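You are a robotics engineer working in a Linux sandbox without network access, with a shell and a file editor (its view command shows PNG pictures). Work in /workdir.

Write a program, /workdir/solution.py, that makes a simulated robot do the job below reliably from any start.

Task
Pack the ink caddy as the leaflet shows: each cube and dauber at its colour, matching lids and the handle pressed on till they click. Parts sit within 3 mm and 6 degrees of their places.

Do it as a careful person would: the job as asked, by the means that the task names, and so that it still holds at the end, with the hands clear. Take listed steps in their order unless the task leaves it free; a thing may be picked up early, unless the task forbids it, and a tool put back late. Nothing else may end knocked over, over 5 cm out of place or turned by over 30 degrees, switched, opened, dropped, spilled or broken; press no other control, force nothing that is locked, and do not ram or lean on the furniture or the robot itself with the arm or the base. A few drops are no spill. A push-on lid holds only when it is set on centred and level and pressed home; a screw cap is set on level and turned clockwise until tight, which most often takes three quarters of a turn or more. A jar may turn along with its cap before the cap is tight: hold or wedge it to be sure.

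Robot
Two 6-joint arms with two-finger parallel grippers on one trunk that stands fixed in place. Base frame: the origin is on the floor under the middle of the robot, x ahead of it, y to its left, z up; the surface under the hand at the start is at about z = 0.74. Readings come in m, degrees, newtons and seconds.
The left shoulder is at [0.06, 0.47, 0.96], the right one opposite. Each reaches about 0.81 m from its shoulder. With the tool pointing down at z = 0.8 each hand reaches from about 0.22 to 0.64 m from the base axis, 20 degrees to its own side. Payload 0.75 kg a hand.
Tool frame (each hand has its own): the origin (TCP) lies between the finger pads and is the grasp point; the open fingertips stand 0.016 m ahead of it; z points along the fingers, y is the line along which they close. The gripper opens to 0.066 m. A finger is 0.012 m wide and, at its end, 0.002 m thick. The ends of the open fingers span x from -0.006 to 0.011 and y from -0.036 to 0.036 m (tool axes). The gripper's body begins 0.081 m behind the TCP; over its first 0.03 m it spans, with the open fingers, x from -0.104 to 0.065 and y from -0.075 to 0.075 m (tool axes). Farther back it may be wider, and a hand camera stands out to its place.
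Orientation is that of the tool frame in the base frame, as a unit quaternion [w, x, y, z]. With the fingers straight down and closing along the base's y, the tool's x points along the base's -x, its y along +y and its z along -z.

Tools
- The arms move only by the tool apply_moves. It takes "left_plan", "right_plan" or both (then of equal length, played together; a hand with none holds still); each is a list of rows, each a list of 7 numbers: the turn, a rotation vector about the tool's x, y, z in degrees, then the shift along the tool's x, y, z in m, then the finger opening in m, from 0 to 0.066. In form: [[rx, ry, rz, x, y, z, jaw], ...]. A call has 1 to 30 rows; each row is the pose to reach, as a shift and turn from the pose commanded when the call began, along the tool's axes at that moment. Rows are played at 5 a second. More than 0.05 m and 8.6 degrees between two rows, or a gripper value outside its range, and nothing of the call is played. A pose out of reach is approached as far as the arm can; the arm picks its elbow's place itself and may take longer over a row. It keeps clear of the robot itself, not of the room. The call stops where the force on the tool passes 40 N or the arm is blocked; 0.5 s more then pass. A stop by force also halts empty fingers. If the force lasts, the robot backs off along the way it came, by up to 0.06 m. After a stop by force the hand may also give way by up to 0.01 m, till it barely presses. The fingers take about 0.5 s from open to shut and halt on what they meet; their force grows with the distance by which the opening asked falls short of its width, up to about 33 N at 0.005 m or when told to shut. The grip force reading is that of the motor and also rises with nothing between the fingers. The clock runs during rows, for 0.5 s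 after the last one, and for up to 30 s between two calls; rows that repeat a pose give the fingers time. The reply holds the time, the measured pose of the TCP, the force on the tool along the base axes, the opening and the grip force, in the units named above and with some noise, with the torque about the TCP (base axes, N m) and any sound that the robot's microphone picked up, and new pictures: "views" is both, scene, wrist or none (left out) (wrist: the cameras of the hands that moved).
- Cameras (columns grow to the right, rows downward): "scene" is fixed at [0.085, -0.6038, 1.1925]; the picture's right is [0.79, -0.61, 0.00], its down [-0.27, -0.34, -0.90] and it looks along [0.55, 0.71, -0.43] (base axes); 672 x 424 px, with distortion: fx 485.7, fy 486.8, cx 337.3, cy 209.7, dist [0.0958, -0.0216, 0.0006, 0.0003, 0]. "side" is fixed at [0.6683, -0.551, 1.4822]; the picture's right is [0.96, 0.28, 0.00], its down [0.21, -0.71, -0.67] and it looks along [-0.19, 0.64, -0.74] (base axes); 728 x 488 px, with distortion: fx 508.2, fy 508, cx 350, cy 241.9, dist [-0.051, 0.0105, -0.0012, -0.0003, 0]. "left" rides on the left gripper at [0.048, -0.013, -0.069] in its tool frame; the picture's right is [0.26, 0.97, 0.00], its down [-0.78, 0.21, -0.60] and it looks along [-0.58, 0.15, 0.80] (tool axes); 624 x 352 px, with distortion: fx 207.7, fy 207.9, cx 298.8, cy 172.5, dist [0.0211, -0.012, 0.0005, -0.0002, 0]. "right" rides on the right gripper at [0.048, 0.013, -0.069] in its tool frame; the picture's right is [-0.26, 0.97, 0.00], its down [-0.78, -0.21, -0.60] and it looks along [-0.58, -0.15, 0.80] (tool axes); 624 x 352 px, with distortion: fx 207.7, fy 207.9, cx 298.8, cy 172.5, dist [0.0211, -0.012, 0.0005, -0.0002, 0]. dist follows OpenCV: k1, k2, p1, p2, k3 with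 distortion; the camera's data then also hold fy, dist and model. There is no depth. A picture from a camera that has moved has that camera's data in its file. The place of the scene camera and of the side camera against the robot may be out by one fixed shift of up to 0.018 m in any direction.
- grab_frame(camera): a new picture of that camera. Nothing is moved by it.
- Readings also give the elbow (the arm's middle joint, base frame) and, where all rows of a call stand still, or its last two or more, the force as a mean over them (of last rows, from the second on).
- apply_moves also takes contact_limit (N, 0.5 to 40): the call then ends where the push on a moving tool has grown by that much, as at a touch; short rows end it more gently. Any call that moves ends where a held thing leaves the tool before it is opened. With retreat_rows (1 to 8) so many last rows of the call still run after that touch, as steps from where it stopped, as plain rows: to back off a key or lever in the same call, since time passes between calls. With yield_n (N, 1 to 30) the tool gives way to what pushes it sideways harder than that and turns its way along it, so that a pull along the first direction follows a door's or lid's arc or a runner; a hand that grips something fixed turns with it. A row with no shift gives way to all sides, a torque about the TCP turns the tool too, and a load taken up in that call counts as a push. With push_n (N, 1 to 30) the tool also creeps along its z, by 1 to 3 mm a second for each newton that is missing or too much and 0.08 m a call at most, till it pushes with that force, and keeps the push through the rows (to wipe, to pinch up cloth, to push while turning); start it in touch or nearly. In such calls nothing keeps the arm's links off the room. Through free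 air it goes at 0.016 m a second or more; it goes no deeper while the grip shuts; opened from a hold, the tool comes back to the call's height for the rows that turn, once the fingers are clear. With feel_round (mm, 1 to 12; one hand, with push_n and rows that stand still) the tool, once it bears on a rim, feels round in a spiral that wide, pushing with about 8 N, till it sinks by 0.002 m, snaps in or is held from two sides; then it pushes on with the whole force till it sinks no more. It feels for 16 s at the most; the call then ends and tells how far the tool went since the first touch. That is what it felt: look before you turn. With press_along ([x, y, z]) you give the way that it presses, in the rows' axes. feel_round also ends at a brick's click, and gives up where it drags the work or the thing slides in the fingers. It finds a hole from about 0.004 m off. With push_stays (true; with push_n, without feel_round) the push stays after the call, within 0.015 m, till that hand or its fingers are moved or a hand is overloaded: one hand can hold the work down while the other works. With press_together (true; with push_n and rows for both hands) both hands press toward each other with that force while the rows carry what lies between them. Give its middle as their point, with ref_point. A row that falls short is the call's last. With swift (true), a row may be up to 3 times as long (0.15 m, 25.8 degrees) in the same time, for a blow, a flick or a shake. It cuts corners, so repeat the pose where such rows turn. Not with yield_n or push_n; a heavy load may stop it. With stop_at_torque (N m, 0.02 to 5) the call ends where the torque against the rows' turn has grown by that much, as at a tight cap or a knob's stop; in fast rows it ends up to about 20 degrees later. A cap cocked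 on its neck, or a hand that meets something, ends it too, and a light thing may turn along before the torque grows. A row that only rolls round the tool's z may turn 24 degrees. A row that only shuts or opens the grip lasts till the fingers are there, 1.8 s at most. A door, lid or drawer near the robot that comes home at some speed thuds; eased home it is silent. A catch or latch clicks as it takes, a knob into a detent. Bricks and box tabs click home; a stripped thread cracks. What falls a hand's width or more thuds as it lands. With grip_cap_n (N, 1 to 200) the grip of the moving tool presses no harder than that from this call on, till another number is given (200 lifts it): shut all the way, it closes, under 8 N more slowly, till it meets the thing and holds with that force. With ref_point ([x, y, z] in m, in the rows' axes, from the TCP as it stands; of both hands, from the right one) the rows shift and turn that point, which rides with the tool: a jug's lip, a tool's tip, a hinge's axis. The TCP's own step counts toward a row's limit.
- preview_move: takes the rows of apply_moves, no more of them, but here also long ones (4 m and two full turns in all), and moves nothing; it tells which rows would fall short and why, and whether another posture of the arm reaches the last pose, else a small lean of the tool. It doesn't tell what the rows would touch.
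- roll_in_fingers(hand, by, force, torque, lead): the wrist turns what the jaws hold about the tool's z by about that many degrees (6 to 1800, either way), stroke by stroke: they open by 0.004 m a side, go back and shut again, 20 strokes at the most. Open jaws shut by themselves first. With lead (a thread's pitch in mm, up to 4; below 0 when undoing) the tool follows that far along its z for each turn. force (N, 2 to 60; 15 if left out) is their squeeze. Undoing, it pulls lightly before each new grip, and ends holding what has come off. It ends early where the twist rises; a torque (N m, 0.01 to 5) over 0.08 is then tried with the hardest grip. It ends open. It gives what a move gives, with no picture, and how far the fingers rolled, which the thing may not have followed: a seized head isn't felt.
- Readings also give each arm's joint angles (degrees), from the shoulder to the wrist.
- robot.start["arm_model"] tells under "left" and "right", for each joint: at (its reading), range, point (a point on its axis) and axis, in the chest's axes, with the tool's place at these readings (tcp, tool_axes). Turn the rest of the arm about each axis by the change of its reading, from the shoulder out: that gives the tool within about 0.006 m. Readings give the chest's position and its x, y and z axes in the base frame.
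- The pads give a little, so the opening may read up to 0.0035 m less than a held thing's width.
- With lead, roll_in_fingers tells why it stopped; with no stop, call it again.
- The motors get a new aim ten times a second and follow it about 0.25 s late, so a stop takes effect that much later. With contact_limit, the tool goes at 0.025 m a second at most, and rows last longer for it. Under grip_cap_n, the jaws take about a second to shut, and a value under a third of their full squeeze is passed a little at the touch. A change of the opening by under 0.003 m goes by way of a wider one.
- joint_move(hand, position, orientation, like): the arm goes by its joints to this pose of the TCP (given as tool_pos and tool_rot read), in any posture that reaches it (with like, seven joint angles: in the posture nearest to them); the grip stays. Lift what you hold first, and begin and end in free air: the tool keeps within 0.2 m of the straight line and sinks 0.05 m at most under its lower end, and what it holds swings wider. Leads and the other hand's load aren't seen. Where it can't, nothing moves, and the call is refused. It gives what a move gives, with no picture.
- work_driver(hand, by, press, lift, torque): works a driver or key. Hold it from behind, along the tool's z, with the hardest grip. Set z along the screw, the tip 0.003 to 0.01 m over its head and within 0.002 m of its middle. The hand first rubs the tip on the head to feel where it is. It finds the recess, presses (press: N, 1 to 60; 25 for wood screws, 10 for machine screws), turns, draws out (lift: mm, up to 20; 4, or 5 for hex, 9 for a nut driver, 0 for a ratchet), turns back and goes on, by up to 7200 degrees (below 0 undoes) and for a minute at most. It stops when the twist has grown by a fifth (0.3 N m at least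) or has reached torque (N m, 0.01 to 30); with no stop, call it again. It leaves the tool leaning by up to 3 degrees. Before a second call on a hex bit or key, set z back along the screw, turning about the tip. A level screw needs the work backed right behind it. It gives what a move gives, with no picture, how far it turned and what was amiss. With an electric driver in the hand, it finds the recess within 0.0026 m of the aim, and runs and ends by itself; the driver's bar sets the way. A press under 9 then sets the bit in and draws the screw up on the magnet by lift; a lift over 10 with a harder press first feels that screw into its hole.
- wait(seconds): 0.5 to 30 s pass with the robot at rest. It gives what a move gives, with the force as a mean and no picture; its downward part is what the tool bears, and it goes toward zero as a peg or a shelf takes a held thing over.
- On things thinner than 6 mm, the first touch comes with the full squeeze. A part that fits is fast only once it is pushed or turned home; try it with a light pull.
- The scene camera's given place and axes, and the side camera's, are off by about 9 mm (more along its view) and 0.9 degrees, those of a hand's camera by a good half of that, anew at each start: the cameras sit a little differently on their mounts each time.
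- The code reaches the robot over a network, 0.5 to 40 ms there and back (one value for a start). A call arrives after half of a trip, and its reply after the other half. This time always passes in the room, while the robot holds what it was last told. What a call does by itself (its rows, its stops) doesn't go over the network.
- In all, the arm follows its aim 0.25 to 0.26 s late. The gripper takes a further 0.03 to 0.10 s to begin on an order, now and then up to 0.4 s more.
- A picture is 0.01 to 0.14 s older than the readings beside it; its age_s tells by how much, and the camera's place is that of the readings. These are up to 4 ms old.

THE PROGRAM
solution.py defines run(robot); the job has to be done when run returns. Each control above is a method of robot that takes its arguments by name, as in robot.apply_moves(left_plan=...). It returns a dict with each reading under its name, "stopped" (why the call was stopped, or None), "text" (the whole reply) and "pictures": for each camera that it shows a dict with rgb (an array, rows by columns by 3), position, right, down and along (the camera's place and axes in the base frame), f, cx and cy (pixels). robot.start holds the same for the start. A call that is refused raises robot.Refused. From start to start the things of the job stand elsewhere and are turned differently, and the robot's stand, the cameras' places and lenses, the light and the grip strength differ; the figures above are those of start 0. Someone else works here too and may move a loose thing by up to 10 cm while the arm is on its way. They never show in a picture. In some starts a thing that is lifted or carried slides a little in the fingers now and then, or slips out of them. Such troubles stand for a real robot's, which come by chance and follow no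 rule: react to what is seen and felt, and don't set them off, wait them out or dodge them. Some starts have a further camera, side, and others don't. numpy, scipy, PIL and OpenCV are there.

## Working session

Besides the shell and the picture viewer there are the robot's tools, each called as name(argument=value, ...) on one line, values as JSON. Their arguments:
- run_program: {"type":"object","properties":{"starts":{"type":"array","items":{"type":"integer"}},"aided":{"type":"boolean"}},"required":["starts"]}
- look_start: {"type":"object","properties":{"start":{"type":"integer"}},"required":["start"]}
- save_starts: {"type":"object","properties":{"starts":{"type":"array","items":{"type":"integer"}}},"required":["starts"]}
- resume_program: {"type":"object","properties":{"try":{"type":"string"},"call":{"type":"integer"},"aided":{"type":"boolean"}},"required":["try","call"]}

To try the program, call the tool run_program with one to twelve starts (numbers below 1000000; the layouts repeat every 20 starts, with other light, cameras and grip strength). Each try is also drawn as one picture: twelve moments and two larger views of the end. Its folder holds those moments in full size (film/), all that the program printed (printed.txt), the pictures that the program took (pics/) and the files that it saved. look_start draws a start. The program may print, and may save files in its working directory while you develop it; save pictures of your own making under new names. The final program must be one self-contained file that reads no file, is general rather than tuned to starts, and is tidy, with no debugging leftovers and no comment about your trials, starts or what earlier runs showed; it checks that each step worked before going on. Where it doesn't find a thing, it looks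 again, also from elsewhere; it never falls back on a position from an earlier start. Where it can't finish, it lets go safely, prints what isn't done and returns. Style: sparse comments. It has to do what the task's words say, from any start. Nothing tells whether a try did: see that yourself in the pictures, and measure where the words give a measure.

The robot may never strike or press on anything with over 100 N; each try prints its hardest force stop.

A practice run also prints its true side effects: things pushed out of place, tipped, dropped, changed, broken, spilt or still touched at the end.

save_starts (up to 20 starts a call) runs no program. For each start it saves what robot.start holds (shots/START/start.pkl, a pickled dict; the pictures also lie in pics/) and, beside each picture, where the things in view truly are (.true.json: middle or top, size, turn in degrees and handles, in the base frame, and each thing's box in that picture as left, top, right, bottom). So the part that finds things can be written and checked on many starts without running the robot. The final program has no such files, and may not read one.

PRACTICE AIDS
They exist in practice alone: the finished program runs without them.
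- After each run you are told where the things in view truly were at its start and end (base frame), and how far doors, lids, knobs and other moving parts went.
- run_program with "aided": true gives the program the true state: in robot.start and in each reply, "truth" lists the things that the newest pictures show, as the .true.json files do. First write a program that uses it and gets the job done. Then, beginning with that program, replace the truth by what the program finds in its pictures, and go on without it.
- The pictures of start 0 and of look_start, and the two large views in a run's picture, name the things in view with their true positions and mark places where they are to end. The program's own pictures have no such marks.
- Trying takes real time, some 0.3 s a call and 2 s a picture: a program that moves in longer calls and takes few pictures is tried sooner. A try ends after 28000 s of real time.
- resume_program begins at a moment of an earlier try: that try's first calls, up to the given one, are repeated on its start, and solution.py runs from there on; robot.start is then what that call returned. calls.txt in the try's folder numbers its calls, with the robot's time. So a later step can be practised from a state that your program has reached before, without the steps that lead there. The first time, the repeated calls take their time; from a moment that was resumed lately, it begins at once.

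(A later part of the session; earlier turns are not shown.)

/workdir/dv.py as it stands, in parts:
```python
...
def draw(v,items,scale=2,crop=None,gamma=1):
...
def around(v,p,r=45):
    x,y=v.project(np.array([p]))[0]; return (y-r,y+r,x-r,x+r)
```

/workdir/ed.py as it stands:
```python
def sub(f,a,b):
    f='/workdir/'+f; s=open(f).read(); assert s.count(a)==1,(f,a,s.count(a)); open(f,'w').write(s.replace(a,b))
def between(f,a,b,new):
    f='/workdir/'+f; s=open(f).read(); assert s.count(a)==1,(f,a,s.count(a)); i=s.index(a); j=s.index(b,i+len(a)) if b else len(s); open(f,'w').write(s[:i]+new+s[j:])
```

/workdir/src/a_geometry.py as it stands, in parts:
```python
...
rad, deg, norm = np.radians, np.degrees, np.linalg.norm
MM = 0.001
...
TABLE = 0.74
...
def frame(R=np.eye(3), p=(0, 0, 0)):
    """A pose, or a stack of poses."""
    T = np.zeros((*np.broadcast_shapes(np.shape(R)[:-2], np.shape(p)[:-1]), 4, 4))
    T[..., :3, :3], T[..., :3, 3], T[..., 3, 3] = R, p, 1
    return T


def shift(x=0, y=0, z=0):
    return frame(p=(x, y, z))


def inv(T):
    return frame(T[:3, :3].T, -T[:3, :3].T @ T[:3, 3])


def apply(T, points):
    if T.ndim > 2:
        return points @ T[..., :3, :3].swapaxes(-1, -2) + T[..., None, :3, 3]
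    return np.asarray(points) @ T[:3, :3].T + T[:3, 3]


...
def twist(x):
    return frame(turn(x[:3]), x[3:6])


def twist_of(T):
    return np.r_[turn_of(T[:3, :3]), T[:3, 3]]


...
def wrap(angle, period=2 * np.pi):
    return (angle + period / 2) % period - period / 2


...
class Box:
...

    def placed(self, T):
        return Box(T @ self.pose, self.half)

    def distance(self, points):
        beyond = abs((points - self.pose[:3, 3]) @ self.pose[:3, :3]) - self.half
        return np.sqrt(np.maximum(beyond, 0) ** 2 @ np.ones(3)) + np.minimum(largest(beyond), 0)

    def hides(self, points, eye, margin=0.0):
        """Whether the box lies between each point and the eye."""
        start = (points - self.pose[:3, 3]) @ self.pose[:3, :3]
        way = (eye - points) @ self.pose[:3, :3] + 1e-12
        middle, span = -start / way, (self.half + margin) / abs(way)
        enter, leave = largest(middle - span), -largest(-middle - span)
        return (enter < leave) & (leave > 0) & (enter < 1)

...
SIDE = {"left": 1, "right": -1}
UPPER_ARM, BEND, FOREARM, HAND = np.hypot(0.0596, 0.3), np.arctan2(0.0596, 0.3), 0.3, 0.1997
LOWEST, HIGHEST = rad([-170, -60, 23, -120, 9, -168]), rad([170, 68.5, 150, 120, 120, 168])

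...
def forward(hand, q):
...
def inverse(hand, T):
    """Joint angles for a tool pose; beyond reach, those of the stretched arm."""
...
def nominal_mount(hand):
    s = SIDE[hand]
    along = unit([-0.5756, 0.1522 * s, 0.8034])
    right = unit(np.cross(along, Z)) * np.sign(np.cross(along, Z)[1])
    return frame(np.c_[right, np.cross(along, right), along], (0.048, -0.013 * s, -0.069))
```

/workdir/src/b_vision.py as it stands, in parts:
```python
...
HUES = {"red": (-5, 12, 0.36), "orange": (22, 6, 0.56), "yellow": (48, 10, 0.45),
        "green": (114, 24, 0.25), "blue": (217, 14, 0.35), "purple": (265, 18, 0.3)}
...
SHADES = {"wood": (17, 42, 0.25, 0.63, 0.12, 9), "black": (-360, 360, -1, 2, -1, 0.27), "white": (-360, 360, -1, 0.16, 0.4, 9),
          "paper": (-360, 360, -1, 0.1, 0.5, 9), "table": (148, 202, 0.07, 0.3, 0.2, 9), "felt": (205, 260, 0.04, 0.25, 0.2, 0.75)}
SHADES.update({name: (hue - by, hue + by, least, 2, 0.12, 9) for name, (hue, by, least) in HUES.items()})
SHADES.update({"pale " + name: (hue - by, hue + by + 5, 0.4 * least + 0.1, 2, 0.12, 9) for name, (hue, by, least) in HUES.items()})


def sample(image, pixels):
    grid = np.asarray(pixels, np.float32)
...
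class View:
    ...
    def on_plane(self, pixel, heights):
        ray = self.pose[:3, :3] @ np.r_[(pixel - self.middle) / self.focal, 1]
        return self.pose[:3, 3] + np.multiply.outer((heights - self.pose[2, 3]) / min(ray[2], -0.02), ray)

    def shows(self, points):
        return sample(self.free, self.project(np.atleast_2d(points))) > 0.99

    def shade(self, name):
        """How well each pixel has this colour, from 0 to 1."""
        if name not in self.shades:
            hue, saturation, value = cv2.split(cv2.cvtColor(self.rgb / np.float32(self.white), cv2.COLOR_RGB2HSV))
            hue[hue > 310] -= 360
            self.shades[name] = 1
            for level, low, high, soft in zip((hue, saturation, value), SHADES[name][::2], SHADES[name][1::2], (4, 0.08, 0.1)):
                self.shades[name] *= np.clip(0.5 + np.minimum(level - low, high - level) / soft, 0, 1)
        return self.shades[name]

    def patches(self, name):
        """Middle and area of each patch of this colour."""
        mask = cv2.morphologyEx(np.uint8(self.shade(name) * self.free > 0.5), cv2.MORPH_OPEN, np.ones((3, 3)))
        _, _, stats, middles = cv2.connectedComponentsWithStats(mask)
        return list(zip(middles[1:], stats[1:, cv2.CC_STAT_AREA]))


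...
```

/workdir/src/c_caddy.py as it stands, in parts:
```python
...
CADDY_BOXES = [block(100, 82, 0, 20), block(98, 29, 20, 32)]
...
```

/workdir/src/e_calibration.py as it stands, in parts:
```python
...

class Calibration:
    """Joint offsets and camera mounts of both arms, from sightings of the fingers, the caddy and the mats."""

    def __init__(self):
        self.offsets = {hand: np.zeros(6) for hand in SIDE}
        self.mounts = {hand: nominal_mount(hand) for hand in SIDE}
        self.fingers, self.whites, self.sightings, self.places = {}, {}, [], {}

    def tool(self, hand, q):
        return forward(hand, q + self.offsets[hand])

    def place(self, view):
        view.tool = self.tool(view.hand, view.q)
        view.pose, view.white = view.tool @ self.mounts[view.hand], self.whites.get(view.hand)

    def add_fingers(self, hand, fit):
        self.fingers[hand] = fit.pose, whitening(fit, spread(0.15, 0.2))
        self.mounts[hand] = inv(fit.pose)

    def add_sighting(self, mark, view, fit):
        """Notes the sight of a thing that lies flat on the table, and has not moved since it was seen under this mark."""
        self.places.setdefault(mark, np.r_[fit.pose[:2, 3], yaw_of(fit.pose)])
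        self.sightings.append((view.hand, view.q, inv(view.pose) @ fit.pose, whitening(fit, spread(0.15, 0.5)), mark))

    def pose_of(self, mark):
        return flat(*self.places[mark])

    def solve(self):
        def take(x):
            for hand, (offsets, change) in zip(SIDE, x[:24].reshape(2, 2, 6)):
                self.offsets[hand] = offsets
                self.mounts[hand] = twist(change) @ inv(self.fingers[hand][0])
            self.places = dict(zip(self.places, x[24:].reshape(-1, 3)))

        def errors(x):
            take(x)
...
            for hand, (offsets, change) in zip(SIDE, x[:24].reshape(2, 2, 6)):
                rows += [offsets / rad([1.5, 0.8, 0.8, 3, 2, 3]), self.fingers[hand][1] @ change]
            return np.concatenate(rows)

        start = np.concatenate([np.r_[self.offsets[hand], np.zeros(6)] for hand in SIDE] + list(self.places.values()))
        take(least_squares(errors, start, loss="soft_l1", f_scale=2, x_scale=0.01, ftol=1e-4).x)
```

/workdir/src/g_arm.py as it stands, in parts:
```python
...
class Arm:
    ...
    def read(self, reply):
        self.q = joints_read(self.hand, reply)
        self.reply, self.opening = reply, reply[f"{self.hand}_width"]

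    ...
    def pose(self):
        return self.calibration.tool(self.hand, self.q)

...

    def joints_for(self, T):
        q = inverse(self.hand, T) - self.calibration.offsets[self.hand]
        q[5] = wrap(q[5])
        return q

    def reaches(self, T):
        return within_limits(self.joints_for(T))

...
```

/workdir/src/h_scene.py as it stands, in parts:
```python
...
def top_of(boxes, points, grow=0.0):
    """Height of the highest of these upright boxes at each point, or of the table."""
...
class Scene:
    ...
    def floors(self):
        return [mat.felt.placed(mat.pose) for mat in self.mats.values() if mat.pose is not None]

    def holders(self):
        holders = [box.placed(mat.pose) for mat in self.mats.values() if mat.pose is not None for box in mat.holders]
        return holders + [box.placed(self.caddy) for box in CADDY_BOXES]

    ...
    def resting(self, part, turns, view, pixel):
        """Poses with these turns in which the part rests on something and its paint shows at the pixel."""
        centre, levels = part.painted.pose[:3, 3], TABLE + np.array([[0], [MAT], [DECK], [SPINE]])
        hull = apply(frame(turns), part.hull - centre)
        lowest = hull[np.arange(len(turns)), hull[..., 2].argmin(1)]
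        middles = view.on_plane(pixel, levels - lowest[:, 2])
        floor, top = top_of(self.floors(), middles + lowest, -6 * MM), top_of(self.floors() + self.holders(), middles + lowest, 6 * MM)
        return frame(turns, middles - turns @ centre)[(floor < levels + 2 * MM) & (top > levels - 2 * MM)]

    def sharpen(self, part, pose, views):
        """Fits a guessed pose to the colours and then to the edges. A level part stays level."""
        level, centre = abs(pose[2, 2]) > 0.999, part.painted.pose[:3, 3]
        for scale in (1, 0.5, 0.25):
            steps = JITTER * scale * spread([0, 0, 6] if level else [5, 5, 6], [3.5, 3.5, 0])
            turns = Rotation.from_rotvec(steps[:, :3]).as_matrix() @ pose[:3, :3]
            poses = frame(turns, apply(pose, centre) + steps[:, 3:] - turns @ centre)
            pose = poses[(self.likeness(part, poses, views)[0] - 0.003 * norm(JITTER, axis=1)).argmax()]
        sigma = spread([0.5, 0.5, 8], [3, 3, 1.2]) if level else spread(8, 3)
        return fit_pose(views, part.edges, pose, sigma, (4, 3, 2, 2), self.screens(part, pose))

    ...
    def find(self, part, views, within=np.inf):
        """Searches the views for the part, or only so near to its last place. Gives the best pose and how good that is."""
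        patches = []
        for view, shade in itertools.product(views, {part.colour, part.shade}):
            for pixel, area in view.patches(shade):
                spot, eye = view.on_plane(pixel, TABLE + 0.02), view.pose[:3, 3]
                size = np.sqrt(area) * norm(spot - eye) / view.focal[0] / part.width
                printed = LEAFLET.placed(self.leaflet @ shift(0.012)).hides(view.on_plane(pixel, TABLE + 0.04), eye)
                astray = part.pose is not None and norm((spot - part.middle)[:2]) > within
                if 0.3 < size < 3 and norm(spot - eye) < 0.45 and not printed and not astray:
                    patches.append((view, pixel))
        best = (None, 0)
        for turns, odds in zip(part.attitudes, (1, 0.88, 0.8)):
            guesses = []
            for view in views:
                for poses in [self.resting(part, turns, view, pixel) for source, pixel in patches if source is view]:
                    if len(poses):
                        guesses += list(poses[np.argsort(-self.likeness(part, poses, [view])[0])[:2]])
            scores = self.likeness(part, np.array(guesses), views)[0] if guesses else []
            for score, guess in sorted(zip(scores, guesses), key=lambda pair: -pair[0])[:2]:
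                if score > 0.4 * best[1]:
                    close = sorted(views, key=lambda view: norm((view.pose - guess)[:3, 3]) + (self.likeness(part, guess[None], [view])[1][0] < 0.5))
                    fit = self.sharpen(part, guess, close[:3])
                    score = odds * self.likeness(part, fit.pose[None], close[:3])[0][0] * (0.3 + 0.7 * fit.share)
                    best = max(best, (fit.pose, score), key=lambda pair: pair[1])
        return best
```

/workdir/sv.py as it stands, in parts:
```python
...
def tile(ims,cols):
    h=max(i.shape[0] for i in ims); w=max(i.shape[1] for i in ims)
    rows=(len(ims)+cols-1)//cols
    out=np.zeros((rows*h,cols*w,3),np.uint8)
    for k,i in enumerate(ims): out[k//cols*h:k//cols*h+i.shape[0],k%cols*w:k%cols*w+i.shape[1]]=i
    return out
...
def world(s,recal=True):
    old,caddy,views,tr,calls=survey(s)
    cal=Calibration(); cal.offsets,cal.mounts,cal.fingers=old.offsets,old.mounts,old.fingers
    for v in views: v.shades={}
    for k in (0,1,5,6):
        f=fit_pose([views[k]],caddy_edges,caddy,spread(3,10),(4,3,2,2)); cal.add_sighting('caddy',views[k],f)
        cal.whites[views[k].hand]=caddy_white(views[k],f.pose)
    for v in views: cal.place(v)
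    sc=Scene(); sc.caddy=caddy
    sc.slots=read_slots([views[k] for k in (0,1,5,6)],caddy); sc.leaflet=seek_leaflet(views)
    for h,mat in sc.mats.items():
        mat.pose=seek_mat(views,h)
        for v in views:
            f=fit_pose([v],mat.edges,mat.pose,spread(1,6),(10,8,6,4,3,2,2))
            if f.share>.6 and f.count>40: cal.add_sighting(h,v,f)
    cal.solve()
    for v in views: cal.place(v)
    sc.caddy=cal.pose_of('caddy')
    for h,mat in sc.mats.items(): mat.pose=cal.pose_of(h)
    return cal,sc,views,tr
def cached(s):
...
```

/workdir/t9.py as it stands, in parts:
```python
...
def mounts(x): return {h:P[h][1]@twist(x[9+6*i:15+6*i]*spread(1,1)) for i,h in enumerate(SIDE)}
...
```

```bash
cd /workdir
python - <<'EOF'
from ed import *
sub('src/a_geometry.py','rad([-170, -60, 23, -120, 9, -168]), rad([170, 68.5, 150, 120, 120, 168])','rad([-170, -60, 26, -120, 9, -168]), rad([170, 65, 150, 120, 120, 168])')
between('src/b_vision.py','            hue[hue > 310]','        return self.shades','''            hue[hue > 310] -= 360
            limits = list(SHADES[name])
            if name in GLARING:
                glare = self.rgb[..., 0] > 249
                limits[:3] = limits[0] + 5 * glare, limits[1] + 15 * glare, limits[2] - 0.1 * glare
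            self.shades[name] = np.ones_like(hue)
            for level, low, high, soft in zip((hue, saturation, value), limits[::2], limits[1::2], (4, 0.08, 0.1)):
                self.shades[name] *= np.clip(0.5 + np.minimum(level - low, high - level) / soft, 0, 1)
''')
sub('src/b_vision.py','''for name, (hue, by, least) in HUES.items()})


''','''for name, (hue, by, least) in HUES.items()})
GLARING = {"pale orange", "pale yellow"}


''')
sub('src/b_vision.py','''        mask = cv2.morphologyEx(np.uint8(self.shade(name) * self.free > 0.5), cv2.MORPH_OPEN, np.ones((3, 3)))
''','''        mask = np.uint8(self.shade(name) * self.free > 0.5)
        mask = cv2.morphologyEx(cv2.morphologyEx(mask, cv2.MORPH_CLOSE, np.ones((5, 5))), cv2.MORPH_OPEN, np.ones((3, 3)))
''')
between('src/h_scene.py','        floor, top = top_of','    def sharpen','''        caddy = [box.placed(self.caddy) for box in CADDY_BOXES]
        floor, top = top_of(self.floors(), middles + lowest, -6 * MM), top_of(self.floors() + caddy, middles + lowest, 6 * MM)
        poses = frame(turns, middles - turns @ centre)[(floor < levels + 2 * MM) & (top > levels - 2 * MM)]
        return poses[self.possible(part, poses)]

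    def possible(self, part, poses):
        """Only an upright part can stand inside a holder."""
        core = apply(poses, np.outer([0.15, 0.5, 0.85], part.height * Z))
        return (poses[:, 2, 2] > 0.9) | (np.min([box.distance(core) for box in self.holders()], (0, 2)) > MM)

''')
sub('src/h_scene.py','''                    best = max(best, (fit.pose, score), key''','''                    score *= self.possible(part, fit.pose[None])[0]
                    best = max(best, (fit.pose, score), key''')
sub('src/h_scene.py','LEAFLET.placed(self.leaflet @ shift(0.012)).hides(view.on_plane(pixel, TABLE + 0.04), eye)','LEAFLET.placed(self.leaflet @ shift(0.02)).hides(view.on_plane(pixel, TABLE + 0.04), eye)')
# calibration with a shift of the hand
between('src/e_calibration.py','class Calibration','    def place','''class Calibration:
    """Joint offsets, hand shifts and camera mounts of both arms, from sightings of the fingers, the caddy and the mats."""

    def __init__(self):
        self.errors = {hand: np.zeros(15) for hand in SIDE}
        self.mounts = {hand: nominal_mount(hand) for hand in SIDE}
        self.fingers, self.whites, self.sightings, self.places = {}, {}, [], {}

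    def tool(self, hand, q):
        return forward(hand, q + self.errors[hand][:6]) @ shift(*self.errors[hand][6:9])

    def joints(self, hand, T):
        q = inverse(hand, T @ shift(*-self.errors[hand][6:9])) - self.errors[hand][:6]
        return np.r_[q[:5], wrap(q[5])]

''')
between('src/e_calibration.py','    def solve',None,'''    def solve(self):
        def take(x):
            self.errors, self.places = dict(zip(SIDE, x[:30].reshape(2, 15))), dict(zip(self.places, x[30:].reshape(-1, 3)))
            self.mounts = {hand: twist(self.errors[hand][9:]) @ inv(self.fingers[hand][0]) for hand in SIDE}

        def misses(x):
            take(x)
            rows = [weight @ twist_of(inv(self.tool(hand, q) @ self.mounts[hand] @ seen) @ self.pose_of(mark))
                    for hand, q, seen, weight, mark in self.sightings]
            for hand, error in self.errors.items():
                rows += [error[:6] / rad([1.5, 0.8, 0.8, 3, 2, 3]), error[6:9] / (3 * MM), self.fingers[hand][1] @ error[9:]]
            return np.concatenate(rows)

        start = np.concatenate([*self.errors.values(), *self.places.values()])
        take(least_squares(misses, start, loss="soft_l1", f_scale=2, x_scale=0.01, ftol=1e-3).x)


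''')
between('src/g_arm.py','    def joints_for','    def reaches','''    def joints_for(self, T):
        return self.calibration.joints(self.hand, T)

''')
sub('sv.py','cal.offsets,cal.mounts,cal.fingers=old.offsets,old.mounts,old.fingers','cal.errors={h:np.r_[old.offsets[h],np.zeros(9)] for h in SIDE}; cal.mounts,cal.fingers=old.mounts,old.fingers')
sub('sv.py',"(4,3,2,2)); cal.add_sighting('caddy',views[k],f)","(4,3,2,2))\n        if deg(views[k].q[2])>21: cal.add_sighting('caddy',views[k],f)")
sub('sv.py',"if f.share>.6 and f.count>40","if f.share>.6 and f.count>40 and deg(v.q[2])>21")
EOF
export OMP_NUM_THREADS=1 OPENBLAS_NUM_THREADS=1; python u10.py 20 24 26 > v/o1.txt & python u10.py 37 29 34 > v/o2.txt; wait; cat v/o1.txt v/o2.txt | sed 's/ dauber/D/g; s/tilt 0\/0//g'
cat > u19.py <<'EOF'
exec(open('sv.py').read())
ims=[]
for s in (24,37):
  cal,sc,views,tr=cached(s)
  for p in sc.daubers:
    vs=sorted([v for v in views if v.shows(p.middle)[0]],key=lambda v:norm(v.pose[:3,3]-p.middle))[:2]
    for v in vs: ims.append(cv2.resize(draw(v,[(p.edges,p.pose)],4,around(v,p.middle,36)),(300,300)))
cv2.imwrite('v/a.png',tile(ims,6))
EOF
python u19.py
```

```text
20 14 rms [0.24 0.31 0.13 0.37 0.37 0.62] off [ 1.83 -1.8 ] [(1, -1), (0, -1)]
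    4.0 13.8 orangeD 0.23 [-4. 10. -4.] tilt 70/0; greenD 0.35 [-0. -0.  0.] tilt 76/76; blueD 0.43 [-1.  1.  1.] ; purpleD 0.50 [-1.  0.  3.] tilt 96/90
24 12 rms [0.25 0.41 0.1  0.85 0.3  0.76] off [-5.32 -3.23] [(-1, 1), (0, 1)]
    3.5 11.8 purple cube 0.52 [3. 0. 3.] tilt 26/14; orange lid 0.12 [173. 302.   6.] tilt 18/0; redD 0.43 [ 2.  1. -0.] ; orangeD 0.22 [-3. 11. -4.] tilt 76/0; yellowD 0.42 [ 2. -0. -0.] ; greenD 0.30 [ 1. -0. -0.] ; purpleD 0.28 [ 1. -0.  0.] 
26 15 rms [0.21 0.36 0.2  0.75 0.93 0.66] off [-2.01 -2.82] [(-1, 1), (0, 1)]
    3.7 11.9 purple cube 0.42 [0. 2. 1.] tilt 29/19; red lid 0.24 [-2.  4.  5.] tilt 18/0; yellow lid 0.36 [-1.  1.  4.] ; purple lid 0.37 [ 0.5  -0.26  0.76]; redD 0.40 [ 0. -0.  1.] ; orangeD 0.23 [-0.  0.  0.] ; greenD 0.31 [ 3.  1. -0.] ; blueD 0.41 [2. 1. 0.] ; purpleD 0.31 [0. 0. 0.] 
37 12 rms [0.32 0.39 0.17 0.76 0.34 0.73] off [1.91 6.32] [(1, -1), (0, -1)]
    5.1 12.7 green cube 0.28 [-1.  2. -1.] tilt 2/0; orange lid 0.81 [5. 1. 2.] ; yellow lid 0.41 [ 1. -0.  3.] tilt 19/17; redD 0.36 [-4.  2. -0.] ; orangeD 0.22 [-7.  2.  0.] ; greenD 0.24 [-1.  1. -1.] tilt 92/90; blueD 0.37 [-5.  2.  0.] ; purpleD 0.27 [-3.  2.  0.] 
29 13 rms [0.28 0.4  0.21 0.42 0.65 0.61] off [-0.81 -3.8 ] [(1, -1), (0, -1)]
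    3.7 11.3 red cube 0.34 [-1.  0.  5.] tilt 18/0; orange lid 0.15 [251. 237.  20.] ; orangeD 0.42 [1. 0. 0.] ; greenD 0.36 [ 1. -0.  1.] ; blueD 0.26 [ 3.  0. -0.] ; purpleD 0.40 [ 5. -1. -9.] 
34 15 rms [0.25 0.36 0.22 0.52 0.59 0.51] off [-0.35 -3.07] [(1, -1), (0, -1)]
    3.9 11.4 blue lid 0.12 [0.49 0.05 0.76]; purpleD 0.36 [1. 0. 0.] 
```

View /workdir/v/a.png

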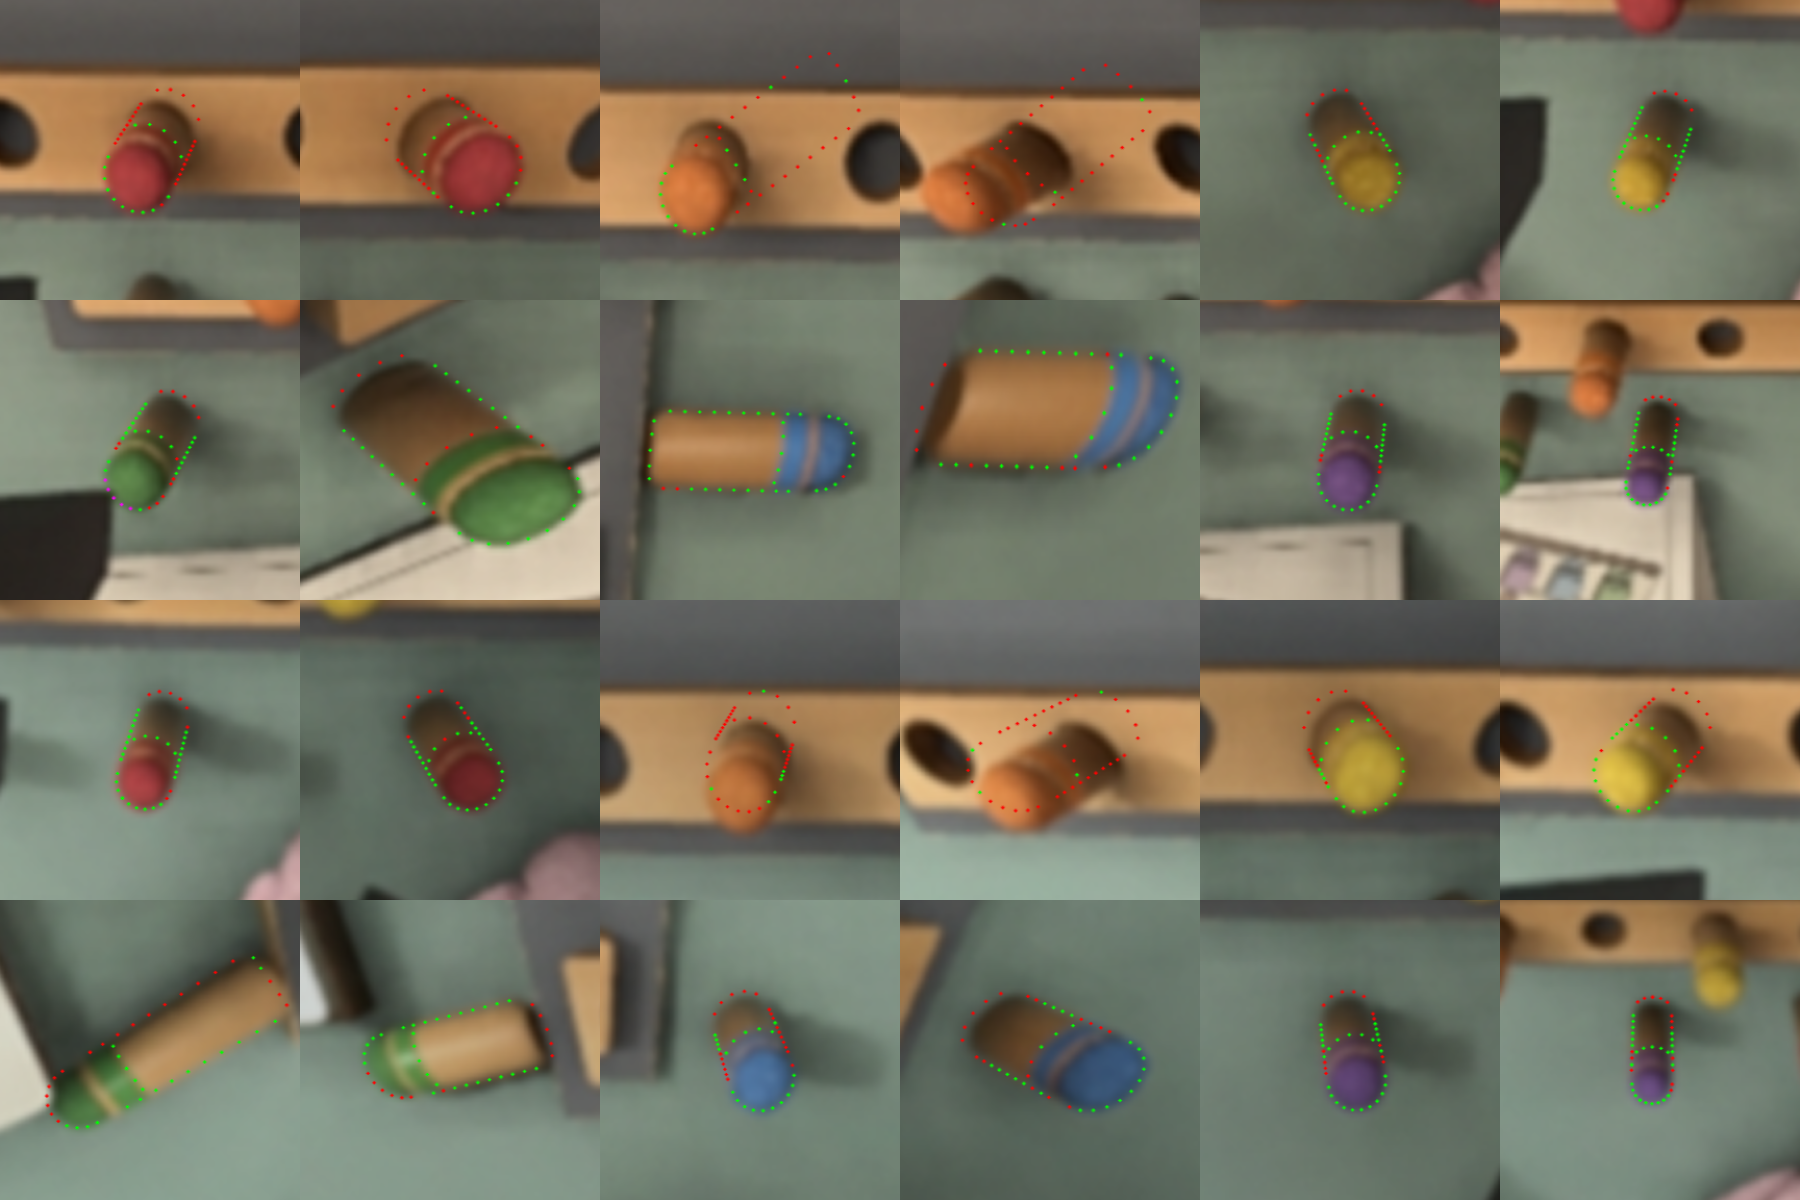

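```bash
cd /workdir && ls && wc -l src/*.py
```

```text
C7.pkl
c7.pkl
caddyfit.pkl
cal0.pkl
cal7.pkl
dev
dv.py
ed.py
exp1.py
exp10.py
exp11.py
exp2.py
exp3.py
exp4.py
exp5.py
exp6.py
exp7.py
exp8.py
exp9.py
exp_common.py
fitcaddy.py
handle.pkl
held2.pkl
lg.py
m7.pkl
mk.sh
mont.py
pics
rec.py
runs
shots
show_truth.py
solution.py
src
start0
state1.pkl
state2.pkl
sv.py
t1.py
t10.py
t11.py
t12.py
t13.py
t14.py
t15.py
t16.py
t17.py
t18.py
t19.py
t2.py
t20.py
t21.py
t22.py
t23.py
t24.py
t25.py
t26.py
t27.py
t28.py
t29.py
t3.py
t30.py
t4.py
t5.py
t6.py
t7.py
t8.py
t9.py
u1.py
u10.py
u11.py
u12.py
u13.py
u14.py
u15.py
u16.py
u17.py
u18.py
u19.py
u2.py
u3.py
u4.py
u5.py
u6.py
u7.py
u8.py
u9.py
v
  200 src/a_geometry.py
  180 src/b_vision.py
  140 src/c_caddy.py
   52 src/d_hand.py
   55 src/e_calibration.py
  177 src/f_parts.py
  127 src/g_arm.py
  122 src/h_scene.py
 1053 total
```

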